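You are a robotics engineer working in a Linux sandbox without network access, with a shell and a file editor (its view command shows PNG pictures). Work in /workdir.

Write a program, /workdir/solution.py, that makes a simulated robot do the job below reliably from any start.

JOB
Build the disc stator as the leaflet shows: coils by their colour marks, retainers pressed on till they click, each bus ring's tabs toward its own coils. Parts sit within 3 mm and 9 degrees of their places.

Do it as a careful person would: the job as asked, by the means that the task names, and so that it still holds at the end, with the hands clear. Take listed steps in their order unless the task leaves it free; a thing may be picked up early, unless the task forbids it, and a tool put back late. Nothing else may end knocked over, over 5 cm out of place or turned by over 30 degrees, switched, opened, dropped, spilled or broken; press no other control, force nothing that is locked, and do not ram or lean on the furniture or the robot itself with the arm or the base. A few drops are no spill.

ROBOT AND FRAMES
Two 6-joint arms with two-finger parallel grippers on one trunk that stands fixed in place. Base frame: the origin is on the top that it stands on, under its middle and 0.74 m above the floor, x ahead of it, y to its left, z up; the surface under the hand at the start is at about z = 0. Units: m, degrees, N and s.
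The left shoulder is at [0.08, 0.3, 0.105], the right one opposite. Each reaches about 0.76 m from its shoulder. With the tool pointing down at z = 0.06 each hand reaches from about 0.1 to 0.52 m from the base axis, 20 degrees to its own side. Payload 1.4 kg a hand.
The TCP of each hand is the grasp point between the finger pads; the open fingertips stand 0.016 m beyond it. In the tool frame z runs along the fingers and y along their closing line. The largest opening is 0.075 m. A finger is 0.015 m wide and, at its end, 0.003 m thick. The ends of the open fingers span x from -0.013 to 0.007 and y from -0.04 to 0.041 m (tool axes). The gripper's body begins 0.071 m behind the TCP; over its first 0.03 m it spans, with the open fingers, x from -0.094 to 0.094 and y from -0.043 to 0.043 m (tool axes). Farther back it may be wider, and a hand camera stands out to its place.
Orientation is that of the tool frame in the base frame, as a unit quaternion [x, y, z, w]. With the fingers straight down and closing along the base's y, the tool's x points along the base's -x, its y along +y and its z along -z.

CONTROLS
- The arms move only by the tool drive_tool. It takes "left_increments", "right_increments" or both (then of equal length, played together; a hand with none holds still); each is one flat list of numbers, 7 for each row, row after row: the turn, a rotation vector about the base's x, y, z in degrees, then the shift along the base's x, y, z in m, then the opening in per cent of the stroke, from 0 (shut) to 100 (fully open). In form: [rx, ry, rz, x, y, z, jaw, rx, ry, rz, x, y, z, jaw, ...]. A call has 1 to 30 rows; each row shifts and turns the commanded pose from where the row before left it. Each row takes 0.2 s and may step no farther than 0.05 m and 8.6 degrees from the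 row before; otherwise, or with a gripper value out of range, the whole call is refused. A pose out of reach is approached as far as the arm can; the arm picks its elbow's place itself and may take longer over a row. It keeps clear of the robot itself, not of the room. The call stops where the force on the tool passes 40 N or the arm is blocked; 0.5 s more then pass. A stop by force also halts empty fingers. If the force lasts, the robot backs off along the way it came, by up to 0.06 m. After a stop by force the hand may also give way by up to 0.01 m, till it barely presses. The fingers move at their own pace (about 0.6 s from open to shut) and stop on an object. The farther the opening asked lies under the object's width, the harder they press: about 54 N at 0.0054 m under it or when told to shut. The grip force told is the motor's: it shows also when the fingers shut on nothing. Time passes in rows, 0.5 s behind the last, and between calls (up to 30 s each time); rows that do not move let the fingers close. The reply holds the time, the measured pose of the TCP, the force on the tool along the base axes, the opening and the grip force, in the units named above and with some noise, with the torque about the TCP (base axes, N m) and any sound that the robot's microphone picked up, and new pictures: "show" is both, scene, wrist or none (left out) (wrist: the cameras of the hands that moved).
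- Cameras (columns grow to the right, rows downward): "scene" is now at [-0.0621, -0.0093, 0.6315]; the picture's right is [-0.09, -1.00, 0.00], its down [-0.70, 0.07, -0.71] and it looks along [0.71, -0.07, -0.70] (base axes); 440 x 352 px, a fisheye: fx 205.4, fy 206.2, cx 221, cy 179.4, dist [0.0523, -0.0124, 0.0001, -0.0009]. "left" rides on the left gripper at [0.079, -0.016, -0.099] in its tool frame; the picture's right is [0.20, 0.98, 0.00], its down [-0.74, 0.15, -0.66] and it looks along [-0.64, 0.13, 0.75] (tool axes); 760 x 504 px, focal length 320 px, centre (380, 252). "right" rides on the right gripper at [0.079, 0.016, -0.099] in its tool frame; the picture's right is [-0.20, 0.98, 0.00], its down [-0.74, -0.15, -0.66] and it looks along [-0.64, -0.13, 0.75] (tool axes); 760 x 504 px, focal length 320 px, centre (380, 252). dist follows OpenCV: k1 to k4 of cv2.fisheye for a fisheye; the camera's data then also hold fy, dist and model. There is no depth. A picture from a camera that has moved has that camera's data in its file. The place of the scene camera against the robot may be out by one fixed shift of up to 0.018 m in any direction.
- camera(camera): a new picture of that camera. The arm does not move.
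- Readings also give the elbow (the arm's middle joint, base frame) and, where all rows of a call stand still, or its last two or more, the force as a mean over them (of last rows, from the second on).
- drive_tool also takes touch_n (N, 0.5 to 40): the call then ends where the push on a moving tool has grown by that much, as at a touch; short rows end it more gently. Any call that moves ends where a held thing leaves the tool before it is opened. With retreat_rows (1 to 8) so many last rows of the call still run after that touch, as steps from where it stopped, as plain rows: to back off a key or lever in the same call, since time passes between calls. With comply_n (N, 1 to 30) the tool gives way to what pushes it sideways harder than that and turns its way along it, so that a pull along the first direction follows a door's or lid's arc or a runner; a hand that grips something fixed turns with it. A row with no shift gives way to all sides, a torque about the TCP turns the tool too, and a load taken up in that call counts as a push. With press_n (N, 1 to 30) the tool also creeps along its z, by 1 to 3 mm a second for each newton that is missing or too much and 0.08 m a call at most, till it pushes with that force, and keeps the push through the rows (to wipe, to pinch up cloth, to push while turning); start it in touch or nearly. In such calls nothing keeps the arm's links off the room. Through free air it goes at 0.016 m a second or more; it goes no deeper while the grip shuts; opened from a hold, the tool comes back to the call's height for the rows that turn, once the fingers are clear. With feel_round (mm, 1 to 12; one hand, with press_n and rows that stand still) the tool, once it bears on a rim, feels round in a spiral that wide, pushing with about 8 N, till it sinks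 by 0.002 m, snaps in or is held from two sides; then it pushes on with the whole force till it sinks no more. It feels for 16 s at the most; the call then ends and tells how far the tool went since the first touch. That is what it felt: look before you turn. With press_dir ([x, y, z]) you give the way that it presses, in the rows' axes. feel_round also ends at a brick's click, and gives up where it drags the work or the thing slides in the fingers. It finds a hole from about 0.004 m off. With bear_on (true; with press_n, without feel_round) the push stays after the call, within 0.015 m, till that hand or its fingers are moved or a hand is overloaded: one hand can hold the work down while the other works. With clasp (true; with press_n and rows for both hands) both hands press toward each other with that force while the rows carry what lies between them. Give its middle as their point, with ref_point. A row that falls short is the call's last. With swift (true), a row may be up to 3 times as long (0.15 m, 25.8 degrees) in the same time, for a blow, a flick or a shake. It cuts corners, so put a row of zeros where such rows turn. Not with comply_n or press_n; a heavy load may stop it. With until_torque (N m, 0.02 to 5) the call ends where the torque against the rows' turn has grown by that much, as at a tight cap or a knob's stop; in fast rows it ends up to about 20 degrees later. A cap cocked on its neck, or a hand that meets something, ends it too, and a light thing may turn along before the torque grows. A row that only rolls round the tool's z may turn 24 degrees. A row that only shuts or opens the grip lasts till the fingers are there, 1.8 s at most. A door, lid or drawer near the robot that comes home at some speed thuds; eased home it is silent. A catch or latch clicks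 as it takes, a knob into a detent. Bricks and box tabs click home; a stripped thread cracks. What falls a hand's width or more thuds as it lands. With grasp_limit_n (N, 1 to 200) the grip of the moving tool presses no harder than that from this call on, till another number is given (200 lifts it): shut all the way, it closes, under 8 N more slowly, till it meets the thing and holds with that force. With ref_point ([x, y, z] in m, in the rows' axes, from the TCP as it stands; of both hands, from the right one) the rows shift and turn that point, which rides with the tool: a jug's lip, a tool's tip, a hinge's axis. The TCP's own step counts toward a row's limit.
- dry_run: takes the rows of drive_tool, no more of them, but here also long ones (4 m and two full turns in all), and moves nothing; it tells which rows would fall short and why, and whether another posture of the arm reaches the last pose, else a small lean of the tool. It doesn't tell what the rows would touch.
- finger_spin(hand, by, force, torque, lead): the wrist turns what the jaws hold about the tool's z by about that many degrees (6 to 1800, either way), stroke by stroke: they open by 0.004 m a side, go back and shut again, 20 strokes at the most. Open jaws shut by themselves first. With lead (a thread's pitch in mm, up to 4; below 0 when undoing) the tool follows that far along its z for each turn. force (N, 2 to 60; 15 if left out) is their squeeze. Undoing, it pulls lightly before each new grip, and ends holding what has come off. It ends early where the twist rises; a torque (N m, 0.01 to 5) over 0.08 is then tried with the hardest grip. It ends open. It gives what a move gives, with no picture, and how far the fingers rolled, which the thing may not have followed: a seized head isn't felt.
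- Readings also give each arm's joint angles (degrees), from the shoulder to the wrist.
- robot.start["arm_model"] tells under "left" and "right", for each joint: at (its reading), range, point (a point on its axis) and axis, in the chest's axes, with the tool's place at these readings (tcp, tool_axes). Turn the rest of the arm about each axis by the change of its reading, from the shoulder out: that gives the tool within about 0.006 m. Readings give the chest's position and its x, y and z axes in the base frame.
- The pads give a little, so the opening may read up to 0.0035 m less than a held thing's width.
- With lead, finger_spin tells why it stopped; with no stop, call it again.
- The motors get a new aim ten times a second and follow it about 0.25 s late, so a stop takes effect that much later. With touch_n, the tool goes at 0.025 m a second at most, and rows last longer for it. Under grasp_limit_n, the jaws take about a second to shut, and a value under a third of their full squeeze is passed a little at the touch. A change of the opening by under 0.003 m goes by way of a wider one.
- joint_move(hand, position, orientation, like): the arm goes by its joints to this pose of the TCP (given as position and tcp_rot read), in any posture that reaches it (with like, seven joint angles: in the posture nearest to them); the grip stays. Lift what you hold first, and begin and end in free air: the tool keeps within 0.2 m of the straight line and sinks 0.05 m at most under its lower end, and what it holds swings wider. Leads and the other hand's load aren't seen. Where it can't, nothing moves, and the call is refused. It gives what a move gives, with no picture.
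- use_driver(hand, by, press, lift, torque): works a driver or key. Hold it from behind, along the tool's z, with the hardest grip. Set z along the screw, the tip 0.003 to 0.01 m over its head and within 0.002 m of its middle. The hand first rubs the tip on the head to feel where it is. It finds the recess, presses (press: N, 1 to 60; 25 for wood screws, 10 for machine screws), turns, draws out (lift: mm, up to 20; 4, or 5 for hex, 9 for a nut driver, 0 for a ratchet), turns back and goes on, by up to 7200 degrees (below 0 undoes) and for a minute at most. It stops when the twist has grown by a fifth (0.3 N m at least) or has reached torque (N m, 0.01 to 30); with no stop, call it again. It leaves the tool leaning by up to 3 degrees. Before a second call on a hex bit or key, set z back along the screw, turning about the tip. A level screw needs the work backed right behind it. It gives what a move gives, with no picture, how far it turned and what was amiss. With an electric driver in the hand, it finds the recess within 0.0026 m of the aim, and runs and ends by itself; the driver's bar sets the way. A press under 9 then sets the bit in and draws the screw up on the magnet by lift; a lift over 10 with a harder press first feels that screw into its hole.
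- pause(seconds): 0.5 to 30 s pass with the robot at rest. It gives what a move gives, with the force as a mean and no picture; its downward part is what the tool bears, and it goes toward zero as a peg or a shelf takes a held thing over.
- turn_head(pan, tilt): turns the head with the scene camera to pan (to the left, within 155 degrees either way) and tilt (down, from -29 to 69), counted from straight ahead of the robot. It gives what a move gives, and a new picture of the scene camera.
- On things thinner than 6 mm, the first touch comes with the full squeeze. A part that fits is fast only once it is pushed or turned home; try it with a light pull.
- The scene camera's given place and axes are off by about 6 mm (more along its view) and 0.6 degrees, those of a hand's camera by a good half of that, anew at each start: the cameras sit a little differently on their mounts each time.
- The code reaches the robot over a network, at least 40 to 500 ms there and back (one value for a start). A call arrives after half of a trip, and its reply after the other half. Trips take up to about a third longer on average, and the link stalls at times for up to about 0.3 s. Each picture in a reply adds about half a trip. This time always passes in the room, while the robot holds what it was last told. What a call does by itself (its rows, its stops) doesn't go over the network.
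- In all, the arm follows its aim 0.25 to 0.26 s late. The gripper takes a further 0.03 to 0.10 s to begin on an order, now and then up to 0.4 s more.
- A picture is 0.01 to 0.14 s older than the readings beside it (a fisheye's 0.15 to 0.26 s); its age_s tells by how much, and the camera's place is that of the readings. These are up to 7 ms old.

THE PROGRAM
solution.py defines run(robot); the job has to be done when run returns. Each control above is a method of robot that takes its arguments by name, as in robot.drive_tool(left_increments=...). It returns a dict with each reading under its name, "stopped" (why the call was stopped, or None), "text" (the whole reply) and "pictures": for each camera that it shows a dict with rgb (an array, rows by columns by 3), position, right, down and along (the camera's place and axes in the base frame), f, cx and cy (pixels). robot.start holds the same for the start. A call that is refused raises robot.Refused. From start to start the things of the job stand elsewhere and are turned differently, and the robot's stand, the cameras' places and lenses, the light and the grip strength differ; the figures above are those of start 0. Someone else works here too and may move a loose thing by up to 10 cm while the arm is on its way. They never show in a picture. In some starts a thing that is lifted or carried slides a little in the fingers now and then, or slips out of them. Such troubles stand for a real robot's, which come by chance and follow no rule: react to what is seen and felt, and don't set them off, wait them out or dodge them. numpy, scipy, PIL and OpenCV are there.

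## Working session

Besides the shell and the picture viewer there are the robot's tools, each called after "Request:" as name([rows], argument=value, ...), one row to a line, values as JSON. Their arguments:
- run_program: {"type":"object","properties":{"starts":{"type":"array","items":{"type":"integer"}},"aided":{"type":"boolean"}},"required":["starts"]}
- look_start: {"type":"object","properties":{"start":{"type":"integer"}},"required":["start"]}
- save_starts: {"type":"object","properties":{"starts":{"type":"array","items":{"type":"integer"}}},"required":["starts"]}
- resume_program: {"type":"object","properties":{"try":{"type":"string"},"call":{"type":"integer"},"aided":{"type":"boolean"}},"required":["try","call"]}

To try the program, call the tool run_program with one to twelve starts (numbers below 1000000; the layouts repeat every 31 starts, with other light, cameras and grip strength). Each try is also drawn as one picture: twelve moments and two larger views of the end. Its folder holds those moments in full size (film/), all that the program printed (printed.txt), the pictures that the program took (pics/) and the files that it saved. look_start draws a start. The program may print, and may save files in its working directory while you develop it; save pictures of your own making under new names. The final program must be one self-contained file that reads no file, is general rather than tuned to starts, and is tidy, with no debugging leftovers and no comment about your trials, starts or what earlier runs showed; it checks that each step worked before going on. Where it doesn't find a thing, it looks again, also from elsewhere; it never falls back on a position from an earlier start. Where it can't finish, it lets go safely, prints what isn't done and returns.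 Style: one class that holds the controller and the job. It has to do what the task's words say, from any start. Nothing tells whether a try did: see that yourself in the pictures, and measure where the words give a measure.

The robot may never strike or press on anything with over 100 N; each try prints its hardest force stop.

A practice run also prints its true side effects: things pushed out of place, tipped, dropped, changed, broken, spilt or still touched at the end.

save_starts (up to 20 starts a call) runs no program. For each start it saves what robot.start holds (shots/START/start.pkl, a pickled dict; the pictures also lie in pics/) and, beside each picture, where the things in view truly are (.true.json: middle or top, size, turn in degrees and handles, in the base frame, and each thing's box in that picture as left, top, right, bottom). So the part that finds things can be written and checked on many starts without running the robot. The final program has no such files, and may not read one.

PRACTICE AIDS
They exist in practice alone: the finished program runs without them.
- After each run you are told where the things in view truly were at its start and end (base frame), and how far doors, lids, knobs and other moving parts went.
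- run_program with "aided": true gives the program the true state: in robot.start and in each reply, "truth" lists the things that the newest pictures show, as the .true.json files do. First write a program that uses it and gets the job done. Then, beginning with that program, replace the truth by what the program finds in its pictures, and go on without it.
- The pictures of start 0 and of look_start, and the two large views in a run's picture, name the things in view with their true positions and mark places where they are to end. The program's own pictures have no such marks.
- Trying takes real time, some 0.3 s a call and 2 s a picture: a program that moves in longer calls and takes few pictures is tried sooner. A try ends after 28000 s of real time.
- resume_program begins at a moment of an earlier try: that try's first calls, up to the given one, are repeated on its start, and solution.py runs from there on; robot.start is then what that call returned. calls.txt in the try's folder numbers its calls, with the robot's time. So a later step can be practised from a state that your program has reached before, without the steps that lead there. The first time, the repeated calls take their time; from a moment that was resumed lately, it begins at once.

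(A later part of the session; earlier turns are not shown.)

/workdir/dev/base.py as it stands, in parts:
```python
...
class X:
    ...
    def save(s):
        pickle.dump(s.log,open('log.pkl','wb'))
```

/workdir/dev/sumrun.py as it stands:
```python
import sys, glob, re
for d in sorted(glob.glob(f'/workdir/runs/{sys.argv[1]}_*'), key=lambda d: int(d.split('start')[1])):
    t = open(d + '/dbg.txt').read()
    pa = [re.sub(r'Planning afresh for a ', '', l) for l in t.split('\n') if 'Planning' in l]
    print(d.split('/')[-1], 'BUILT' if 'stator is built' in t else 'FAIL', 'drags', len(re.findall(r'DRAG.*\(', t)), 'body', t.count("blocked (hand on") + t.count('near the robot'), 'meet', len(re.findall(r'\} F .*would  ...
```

View /workdir/runs/039_start3/film.png

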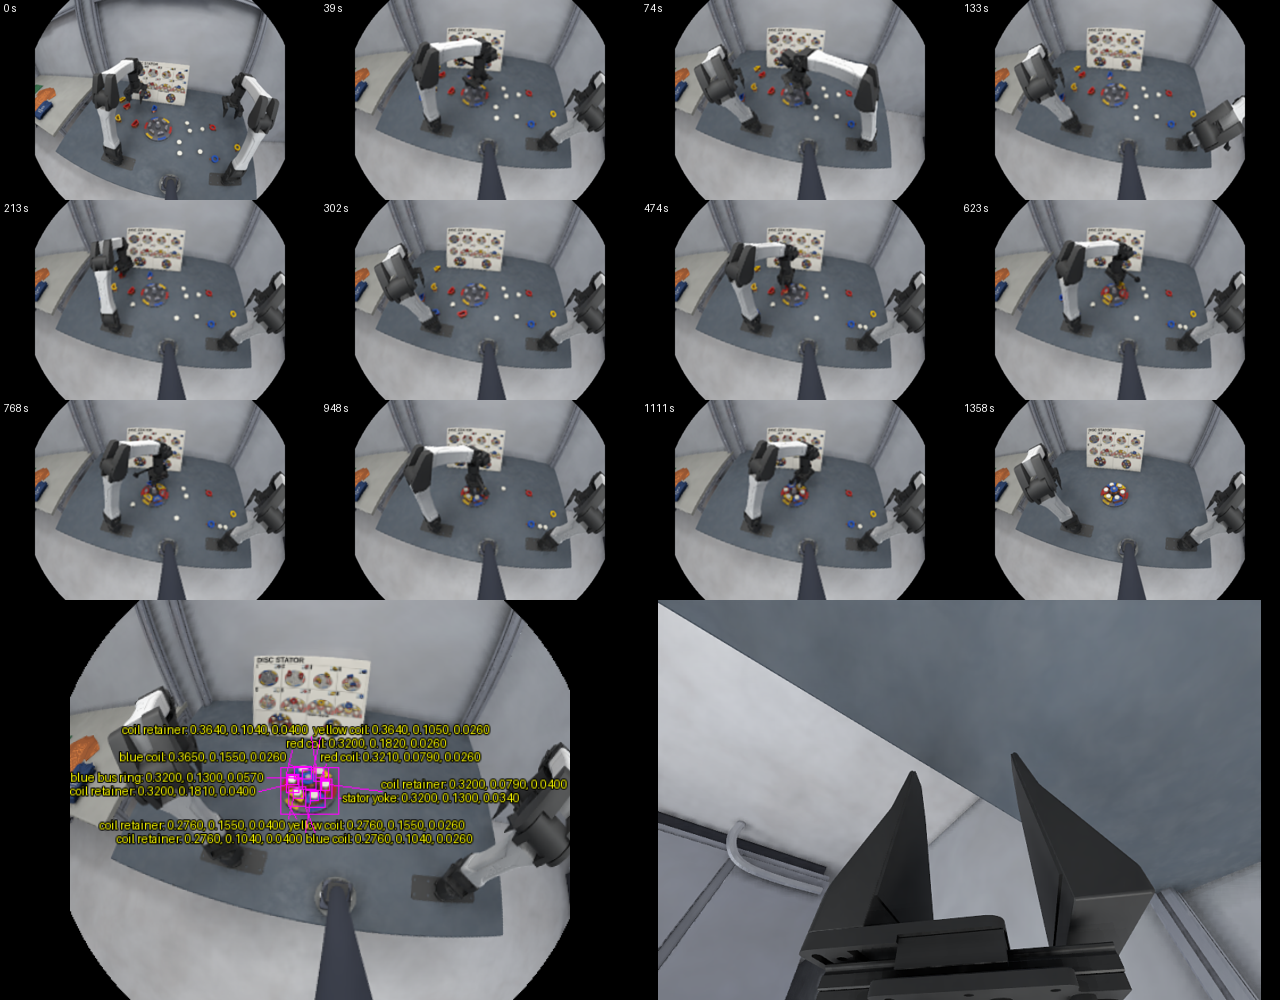

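```bash
cd /workdir; python3 dev/sumrun.py 039 | cut -c1-200; for s in 0 2 3 4 5 6 7 8; do echo "== $s"; awk '/CORNERED/{f=1} f' runs/039_start$s/dbg.txt | grep -A9 "DRAG" | grep "DRAG\|press_n\|notice" | cut -c1-190; done; grep -c "on the robot's body" runs/039*/dbg.txt
```

```text
039_start0 BUILT drags 6 body 1 meet 0 ['retainer: the arm was held up on its way.']
039_start2 BUILT drags 2 body 0 meet 0 ['red coil: the fingers do not get around it.', 'red coil: the fingers do not get around it.', 'red coil: the fingers do not get around it.', 'red coil: the fing
039_start3 BUILT drags 0 body 0 meet 2 ['retainer: it slipped out of the fingers.']
039_start4 BUILT drags 1 body 0 meet 1 []
039_start5 BUILT drags 1 body 0 meet 1 ['red coil: it slipped out of the fingers.']
039_start6 BUILT drags 0 body 0 meet 1 []
039_start7 BUILT drags 6 body 1 meet 7 ['red coil: it is no longer as it lay.', 'red coil: the fingers do not get around it.', 'red coil: it is no longer as it lay.', 'red coil: the fingers do not get
039_start8 BUILT drags 1 body 1 meet 0 ['yellow bus ring: the arm was held up on its way.']
== 0
#263 DRAG yellow coil ('[150.3 346.3  14.1 111.9   1.3]', 'left', '[ 156.   352.    19.9 -135.   150. ]', 'pitch -30', 'lead 0', array([265.66, 345.66])) cpu 2.1
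  #268 {'press_n': 3, 'press_dir': [0, 0, -1]} F [-2.9, -0.8, 4.1] z 0.0395 w 0.0 
    #271 notice cpu 0.9 +yellow coil[253.2 337.4  15.  111.3   0.3]
#308 DRAG yellow coil ('[ 121.7  382.9   16.7 -143.7    0.9]', 'left', '[ 125.7  389.8   19.9 -120.   150. ]', 'pitch -30', 'lead 0', array([204.  , 466.93])) cpu 1.3
  #313 {'press_n': 3, 'press_dir': [0, 0, -1]} F [-2.3, -3.0, 2.7] z 0.0203 w 0.0 
#354 DRAG yellow coil ('[ 120.3  383.    14.1 -143.4    0.4]', 'left', '[ 132.5  397.9   19.9 -120.   150. ]', 'pitch -30', 'lead 11', array([212.23, 474.88])) cpu 1.5
  #359 {'press_n': 3, 'press_dir': [0, 0, -1]} F [-2.4, -3.5, 2.7] z 0.0201 w 0.0001 
#400 DRAG yellow coil ('[ 119.7  381.3   14.3 -144.     1.2]', 'left', '[ 133.5  395.    19.9 -135.   150. ]', 'pitch -30', 'lead 11', array([213.83, 473.66])) cpu 1.4
  #405 {'press_n': 3, 'press_dir': [0, 0, -1]} F [-3.7, -3.3, 4.0] z 0.0193 w 0.0 
    #408 notice cpu 0.8 +unknown thing[118.3 730.5  16.    0.    0. ]
  #411 notice cpu 0.0 -unknown thing[118.3 730.5  16.    0.    0. ]
#447 DRAG yellow coil ('[ 117.4  379.3   14.  -143.1    0.4]', 'left', '[130.8 385.9  21.  165.  160. ]', 'pitch -20', 'lead 11', array([213.47, 466.58])) cpu 1.5
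  #452 {'press_n': 3, 'press_dir': [0, 0, -1]} F [-1.1, -1.8, 2.4] z 0.0169 w 0.0 
    #455 notice cpu 1.1 +unknown thing[141.4 389.9  16.    0.    0. ]
  #458 notice cpu 4.4
#476 DRAG yellow coil ('[ 132.6  397.4   14.6 -142.6    0.8]', 'left', '[137.3 394.7  21.  150.  160. ]', 'pitch -20', 'lead 0', array([174.74, 487.26])) cpu 1.2
  #481 {'press_n': 3, 'press_dir': [0, 0, -1]} F [-1.7, -3.5, 6.3] z 0.0355 w 0.0 
    #484 notice cpu 0.2 +yellow coil[ 167.8  486.    17.6 -140.     0.4]
== 2
#312 DRAG red coil ('[155.1 306.1  14.7 -16.8   0.2]', 'left', '[ 157.2  313.9   19.9 -105.   150. ]', 'pitch -30', 'lead 0', array([262.07, 317.73])) cpu 3.2
  #317 {'press_n': 3, 'press_dir': [0, 0, -1]} F [-2.5, -0.5, 3.3] z 0.0494 w 0.0 
    #320 notice cpu 0.8 +red coil[247.4 303.9  14.2 -21.    0.3]
#357 DRAG red coil ('[128.  221.2  14.1  89.    0.6]', 'left', '[ 132.7  223.9   21.  -150.   160. ]', 'pitch -20', 'lead 0', array([174.74, 132.74])) cpu 3.2
  #362 {'press_n': 3, 'press_dir': [0, 0, -1]} F [-0.4, 1.4, 3.6] z 0.042 w 0.0 
    #365 notice cpu 0.2 +red coil[160.8 134.2  15.   91.7   0.9]
== 3
== 4
#281 DRAG yellow coil ('[ 134.5  363.8   13.9 -156.2    0.9]', 'left', '[ 138.5  370.8   19.9 -120.   150. ]', 'pitch -30', 'lead 0', array([234.  , 436.93])) cpu 1.5
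  #287 {'press_n': 3, 'press_dir': [0, 0, -1]} F [-3.9, -0.5, 3.0] z 0.028 w 0.0 
    #290 notice cpu 1.3 +yellow coil[167.7 381.1  22.4 -21.5  90.5]
== 5
#622 DRAG retainer ('[ 114.3 -211.     6.     8.1    0.8]', 'right', '[ 120.  -205.3   19.9 -135.   150. ]', 'pitch -30', 'lead 0', array([ 205.66, -134.34])) cpu 3.1
  #627 {'press_n': 3, 'press_dir': [0, 0, -1]} F [-2.9, -1.8, 3.3] z 0.0175 w 0.0001 
== 6
== 7
#224 DRAG red coil ('[ 90.8 199.7  17.4  64.1   0.2]', 'left', '[ 94.8 192.8  19.9 120.  150. ]', 'pitch -30', 'lead 0', array([174.  , 123.07])) cpu 3.8
  #230 {'press_n': 3, 'press_dir': [0, 0, -1]} F [-3.2, 2.2, 3.3] z 0.0146 w 0.0 
#269 DRAG red coil ('[ 94.6 194.6  15.   63.9   0.9]', 'left', '[100.2 189.   19.9 135.  150. ]', 'pitch -30', 'lead 0', array([175.66, 124.34])) cpu 3.5
  #275 {'press_n': 3, 'press_dir': [0, 0, -1]} F [-3.9, 1.4, 2.9] z 0.0151 w 0.0001 
#326 DRAG red coil ('[ 91.1 199.7  17.3  64.1   0.2]', 'left', '[ 93.2 191.9  19.9 105.  150. ]', 'pitch -30', 'lead 0', array([172.07, 122.27])) cpu 3.0
  #332 {'press_n': 3, 'press_dir': [0, 0, -1]} F [-2.4, 3.0, 2.9] z 0.0148 w 0.0002 
#383 DRAG red coil ('[ 90.9 199.4  17.2  64.1   0.2]', 'left', '[103.5 185.   19.9 120.  150. ]', 'pitch -30', 'lead 11', array([182.6 , 115.52])) cpu 3.3
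  #388 {'press_n': 3, 'press_dir': [0, 0, -1]} F [-2.6, 1.9, 1.9] z 0.0152 w 0.0 
    #391 notice cpu 0.7 +unknown thing[137. 167.  16.   0.   0.]
  #394 notice cpu 0.4 -unknown thing[137. 167.  16.   0.   0.] +red coil[122.3 173.2  15.7  67.1   0.2]
#395 DRAG red coil ('[122.3 173.2  15.7  67.1   0.2]', 'left', '[125.  168.4  21.  120.  160. ]', 'pitch -20', 'lead 0', array([172.74,  65.26])) cpu 4.3
  #400 {'press_n': 3, 'press_dir': [0, 0, -1]} F [-1.1, 3.5, 3.6] z 0.0372 w 0.0002 
    #403 notice cpu 0.9 +red coil[166.5  76.7  18.   65.9   0.3]
#426 DRAG red coil ('[616.6 419.7  15.  -93.2   0.5]', 'left', '[611.  425.4  19.9 -45.  150. ]', 'pitch -30', 'lead 0', array([344.34, 345.66])) cpu 1.7
  #431 {'press_n': 3, 'press_dir': [0, 0, -1]} F [4.7, 1.4, 2.7] z 0.0223 w 0.0 
  #432 {'press_n': 3, 'press_dir': [0, 0, -1]} F [4.0, 1.4, 3.3] z 0.0206 w 0.0 
    #435 notice cpu 0.3 +yellow coil[217.  398.6  14.8 -67.    0.8]
  #438 notice cpu 1.0 -yellow coil[311.  447.4  14.8 -98.    0.2]
== 8
#293 DRAG yellow coil ('[118.9 211.5  14.   82.4   0.2]', 'left', '[122.9 204.6  19.9 120.  150. ]', 'pitch -30', 'lead 0', array([174.  , 123.07])) cpu 4.1
  #298 {'press_n': 3, 'press_dir': [0, 0, -1]} F [-0.4, 0.8, 0.0] z 0.0236 w 0.0001 
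    #301 notice cpu 0.8 +yellow coil[139.5 164.9  16.6 103.8   1.1]
runs/039_start0/dbg.txt:0
runs/039_start2/dbg.txt:0
runs/039_start3/dbg.txt:0
runs/039_start4/dbg.txt:0
runs/039_start5/dbg.txt:0
runs/039_start6/dbg.txt:0
runs/039_start7/dbg.txt:0
runs/039_start8/dbg.txt:0
```

```bash
cd /workdir; grep -B14 "do not get around" runs/039_start2/dbg.txt | grep -v "DRY\|yoke \[" | cut -c1-240 | head -32; echo ======; grep -B12 "do not get around\|no longer as it lay" runs/039_start7/dbg.txt | awk '/CORNERED/{f=1} 1' | grep -v "DRY\|yoke \[\|^    [a-z]" | cut -c1-240 | tail -50
```

```text
#241 t=357.0 choose left red coil [157.  304.   14.8 -16.8   0.4] pitch -30 w 0.058 cost 29.7 cpu 0.5
  #243 refind [154.3 306.5  15.1 -16.8   0.1] tool [169.6 303.7  66.  162.4 150.3] cpu 0.2
  #245 {'touch_n': 10} F [2.1, -0.7, 0.3] z 0.0651 w 0.0699 stopped in row 4 (left hand): TOUCH
  #246 refind [154.8 306.8  14.8 -16.5   0.2] tool [164.  303.1  49.9 163.8 149.9] cpu 0.2
  #247 {'touch_n': 12} F [6.2, -1.3, 3.4] z 0.0588 w 0.0699 stopped in row 6 (left hand): TOUCH
  #248 refind [154.8 306.6  14.6 -16.6   0.1] tool [165.8 302.7  43.5 163.8 150. ] cpu 0.2
  #249 {'touch_n': 12} F [4.7, -1.7, 3.3] z 0.0588 w 0.0699 stopped in row 5 (left hand): TOUCH
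  #250 refind [154.9 306.4  14.7 -16.9   0.3] tool [165.8 302.6  43.6 163.7 149.9] cpu 0.2
  #251 {'touch_n': 12} F [-1.0, 0.5, 0.0] z 0.0587 w 0.0699 stopped in row 4 (left hand): TOUCH
  #252 refind [155.1 306.5  14.4 -16.8   0.2] tool [166.  302.7  43.1 163.7 149.8] cpu 0.3
  #253 {'touch_n': 12} F [4.2, -0.9, 2.0] z 0.0585 w 0.0699 stopped in row 4 (left hand): TOUCH
  #254 refind [154.9 306.6  14.6 -16.9   0.1] tool [166.1 302.7  43.2 163.3 149.9] cpu 0.2
Planning afresh for a red coil: the fingers do not get around it.
#258 t=377.6 choose left red coil [154.9 306.6  14.6 -16.9   0.1] pitch -30 w 0.058 cost 44.7 cpu 0.6
  #260 refind [154.2 306.2  14.9 -16.8   0.1] tool [165.3 304.7  68.4 162.3 149.7] cpu 0.2
  #262 {'touch_n': 10} F [1.2, 0.4, -1.1] z 0.0599 w 0.0703 stopped in row 5 (left hand): TOUCH
  #263 refind [155.  307.   14.8 -16.5   0.2] tool [164.4 303.5  44.9 163.6 149.5] cpu 0.2
  #264 {'touch_n': 12} F [3.3, -1.3, 1.2] z 0.0576 w 0.0703 stopped in row 5 (left hand): TOUCH
  #265 refind [155.2 306.6  14.7 -16.6   0.2] tool [166.7 302.8  42.5 163.7 149.9] cpu 0.2
  #266 {'touch_n': 12} F [2.9, -1.2, 1.5] z 0.0578 w 0.0703 stopped in row 4 (left hand): TOUCH
  #267 refind [154.8 306.6  14.6 -16.7   0.2] tool [166.5 302.7  42.6 163.6 150.1] cpu 0.2
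  #268 {'touch_n': 12} F [5.6, -2.9, 1.6] z 0.0577 w 0.0703 stopped in row 4 (left hand): TOUCH
  #269 refind [154.7 306.6  14.7 -16.7   0.2] tool [166.3 302.9  42.5 163.7 150. ] cpu 0.2
  #270 {'touch_n': 12} F [6.7, -2.1, 2.1] z 0.0577 w 0.0703 stopped in row 3 (left hand): TOUCH
  #271 refind [154.8 306.8  14.5 -16.7   0.2] tool [166.4 302.9  42.5 163.7 150.1] cpu 0.8
Planning afresh for a red coil: the fingers do not get around it.
#274 t=397.9 choose left red coil [154.8 306.8  14.5 -16.7   0.2] pitch -30 w 0.058 cost 59.7 cpu 0.5
  #276 refind [154.4 306.6  15.2 -16.8   0.2] tool [165.4 305.5  68.4 162.7 149.8] cpu 0.2
  #278 {'touch_n': 10} F [4.2, -0.8, 0.0] z 0.0618 w 0.0697 stopped in row 5 (left hand): TOUCH
  #279 refind [154.8 306.4  14.6 -16.6   0.2] tool [164.5 302.6  46.4 163.7 149.9] cpu 0.2
  #280 {'touch_n': 12} F [2.9, -0.1, 1.5] z 0.0584 w 0.0697 stopped in row 5 (left hand): TOUCH
  #281 refind [154.7 306.6  14.7 -16.6   0.2] tool [166.  303.4  43.3 163.6 150. ] cpu 0.2
======
#193 t=330.9 choose left red coil [530.4 432.4  13.1 -90.4   1.6] pitch 11 w 0.033 cost 4.5 cpu 0.4
    #195 notice cpu 1.4 -red coil[530.4 432.4  13.1 -90.4   1.6] +red coil[617.1 421.9  16.1 -93.3   1.1]
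Planning afresh for a red coil: it is no longer as it lay.
#200 t=340.2 choose right red coil [ 94.3 197.4  17.1  63.8   0.6] pitch -38 w 0.033 cost 25.0 cpu 0.5
  #202 refind [ 91.7 200.7  17.6  64.    0.2] tool [101.2 194.6  66.9 154.3 142.4] cpu 1.7
  #204 {'touch_n': 10} F [2.4, 0.2, 0.9] z 0.0729 w 0.0451 right hand out of reach, approached as far as the arm can: row 2 (row 2: the arm would meet the robot's body; short by 0.005 m and 0.0 degrees)
    #205 notice cpu 2.0 +unknown thing[ 24.1 -48.3  16.    0.    0. ]
  #205 refind [ 90.8 199.7  17.4  64.1   0.2] tool [100.3 204.3  63.6 154.3 142. ] cpu 2.0
Planning afresh for a red coil: the fingers do not get around it.
#210 t=359.2 choose left red coil [617.1 421.9  16.1 -93.3   1.1] pitch 44 w 0.033 cost 32.0 cpu 0.4
  #212 refind [614.3 418.5  13.8 -93.5   1.4] tool [609.  423.8  70.4 176.8 136.7] cpu 0.1
  #215 refind [614.2 419.3  12.7 -93.5   0.5] tool [608.  418.8  35.  176.  135.4] cpu 1.4
    #217 notice cpu 1.3 -red coil[614.2 419.3  12.7 -93.5   0.5] +unknown thing[602.8 420.4  16.    0.    0. ]
Planning afresh for a red coil: it is no longer as it lay.
--
#308 CHECK inf 0.00 0 [0. 0. 0. 0. 0. 0.] 
  #308 notice cpu 5.2 +unknown thing[131.1 191.9  16.    0.    0. ]
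#308 look [170.  130.   11.6  63.9   0. ] 80 red coil
#311 CHECK inf 0.12 7 [-0.18 -0.03 -4.74  0.27  0.11 -0.52] 
#311 CHECK inf 0.00 0 [0. 0. 0. 0. 0. 0.] 
  #311 notice cpu 5.3 -unknown thing[ 77.5 186.4  16.    0.    0. ] -unknown thing[131.1 191.9  16.    0.    0. ] +red coil[ 95.  195.1  14.6  64.    2.2]
#316 t=587.1 choose right red coil [ 95.  195.1  14.6  64.    2.2] pitch -37 w 0.033 cost 40.0 cpu 0.4
  #318 refind [ 92.1 200.2  17.7  63.8   0.2] tool [101.4 192.2  68.6 154.2 141.7] cpu 0.9
  #320 {'touch_n': 10} F [2.2, 1.1, 1.4] z 0.0734 w 0.0448 right hand out of reach, approached as far as the arm can: row 2 (row 2: the arm would meet the robot's body; short by 0.006 m and 0.0 degrees)
  #321 refind [ 91.1 199.7  17.3  64.1   0.2] tool [100.5 203.5  64.5 154.5 142. ] cpu 1.8
Planning afresh for a red coil: the fingers do not get around it.
--
#365 CHECK inf 0.00 0 [0. 0. 0. 0. 0. 0.] 
  #365 notice cpu 5.3 +unknown thing[130.3 191.7  16.    0.    0. ]
#365 look [170.  130.   11.6  64.1   0. ] 80 red coil
#368 CHECK inf 0.12 7 [-0.19 -0.03 -5.13  0.29  0.11 -0.53] 
#368 CHECK inf 0.00 0 [0. 0. 0. 0. 0. 0.] 
  #368 notice cpu 5.4 -unknown thing[ 77.2 186.5  16.    0.    0. ] -unknown thing[130.3 191.7  16.    0.    0. ] +red coil[ 95.  195.1  14.6  63.7   1.7]
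#373 t=701.7 choose right red coil [ 95.  195.1  14.6  63.7   1.7] pitch -37 w 0.033 cost 55.0 cpu 0.4
  #375 refind [ 92.5 200.5  17.5  63.9   0.2] tool [ 99.4 192.8  68.9 154.2 142.1] cpu 0.1
  #377 {'touch_n': 10} F [0.4, -0.6, -0.2] z 0.072 w 0.045 right hand out of reach, approached as far as the arm can: row 2 (row 2: the arm would meet the robot's body; short by 0.005 m and 0.0 degrees)
  #378 refind [ 90.9 199.4  17.2  64.1   0.2] tool [101.2 202.4  62.9 154.2 141.9] cpu 0.9
Planning afresh for a red coil: the fingers do not get around it.
```

```bash
cd /workdir; python3 dev/show.py 039_start2 0 243 250 2>&1 | tail -2; cp view/a.png view/b.png; python3 dev/show.py 039_start7 0 215 217 | tail -2; python3 -c "
from PIL import Image
a,b=Image.open('view/b.png'),Image.open('view/a.png'); c=Image.new('RGB',(a.width,a.height*2)); c.paste(a,(0,0)); c.paste(b,(0,a.height)); c.save('view/a.png')"; grep -A16 CORNERED runs/039_start2/dbg.txt | cut -c1-80
```

```text
243 [('blue coil', 0.97, 104), ('yellow coil', 1.0, 86), ('red coil', 1.0, 87), ('red coil', 0.94, 101)]
250 [('blue coil', 1.0, 97), ('yellow coil', 0.9, 84), ('red coil', 1.0, 87), ('red coil', 0.8, 86)]
215 [('red coil', 0.58, 51), ('red coil', 0.62, 54)]
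217 [('red coil', 0.54, 45), ('red coil', 0.45, 41)]
CORNERED 
    unknown thing[ 456.1 -583.4   16.     0.     0. ] r 487 
    blue coil[ 219.3  486.6   14.6 -140.4    1.1] r 245 
    blue bus ring[ 136.7 -208.     5.6   60.1    1.6] r 120 
    yellow bus ring[ 293.  -353.1    5.6   85.     0.6] r 239 
    retainer[ 269.8 -316.6    6.8    1.   178.5] r 211 
    retainer[ 230.7 -235.4    5.6   -0.9    0.5] r 183 
    red bus ring[ 174.4 -305.8    6.4  156.7    1.3] r 115 
    retainer[ 383.9 -190.2    6.2   -0.8    1.7] r 342 
    retainer[ 328.4 -119.4    8.4    1.1    0.6] r 324 
    unknown thing[580.  303.7  16.    0.    0. ] r 520 
    yellow coil[431.  478.8  12.1 112.1   0.4] r 412 
    retainer[322.2 -60.8   6.3   4.4   0.3] r 355 
    blue coil[ 454.4  253.4   12.9 -175.9    0.4] r 397 
    yellow coil[188.6 376.9  15.  110.4   0.7] r 150 
    red coil[157.  304.   14.8 -16.8   0.4] r 97 
    retainer[220.4 194.6   5.6   1.1   0.5] r 192 
```

View /workdir/view/a.png

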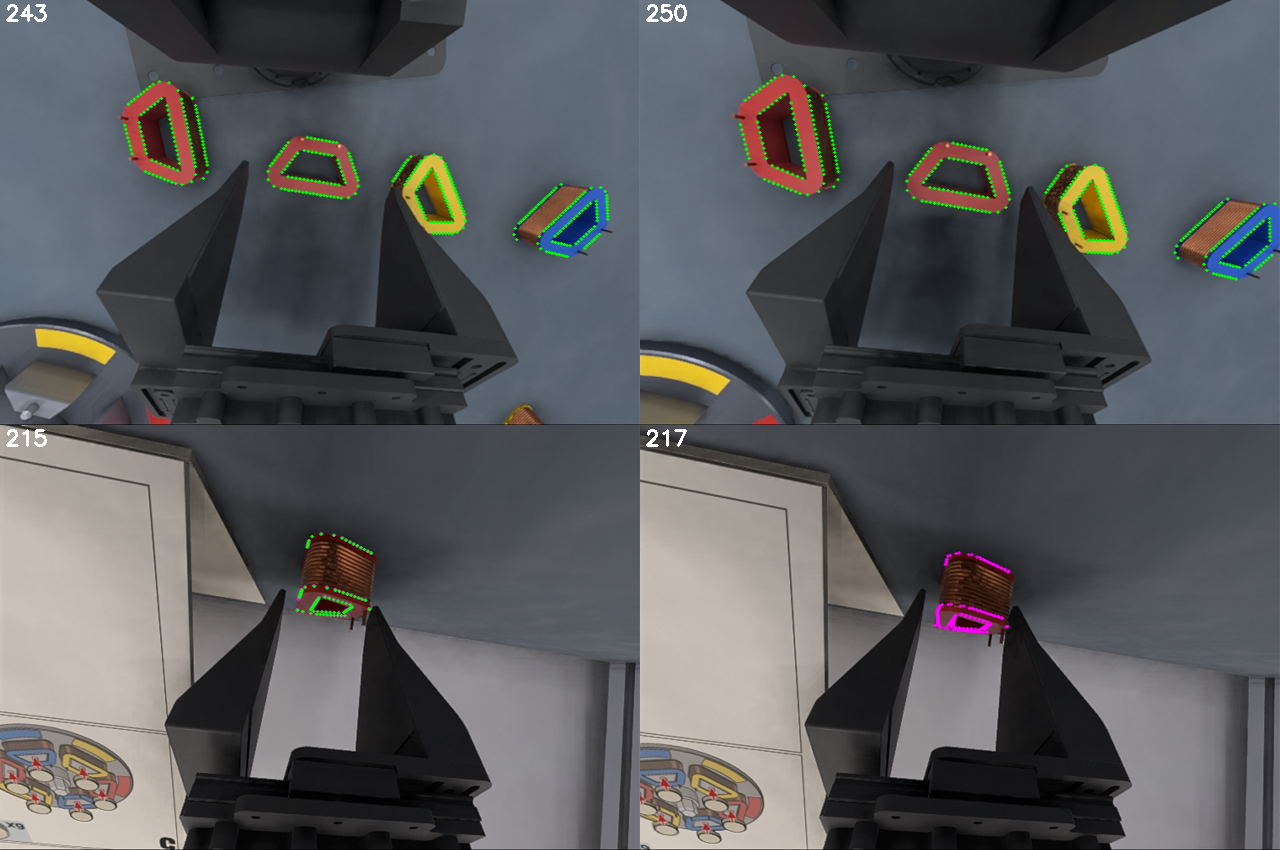

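```bash
cd /workdir; ls; ls runs | tail -20; wc -l src/*.py; md5sum solution.py dev/final_v7.py
```

```text
dev
pics
runs
shots
solution.py
src
src_v1
src_v2
src_v3
src_v4
src_v5
src_v6
src_v7
start0
view
037_start4
037_start5
037_start6
037_start7
038_start0
038_start1
038_start2
038_start3
038_start4
038_start5
038_start6
038_start7
039_start0
039_start2
039_start3
039_start4
039_start5
039_start6
039_start7
039_start8
   330 src/a_geometry.py
   287 src/b_vision.py
   212 src/c_arm.py
  1585 src/core.py
   756 src/d_job.py
    86 src/debug.py
     6 src/exp_a.py
    26 src/exp_b.py
    44 src/exp_c.py
    60 src/exp_d.py
    29 src/exp_e.py
    34 src/exp_f.py
    20 src/exp_g.py
    32 src/exp_h.py
    46 src/exp_i.py
    17 src/exp_j.py
  3570 total
e77f1e593fb2a325a10cfbdd0ceda9ac  solution.py
a6714f0a11c73da811cad4cbf90176b3  dev/final_v7.py
```

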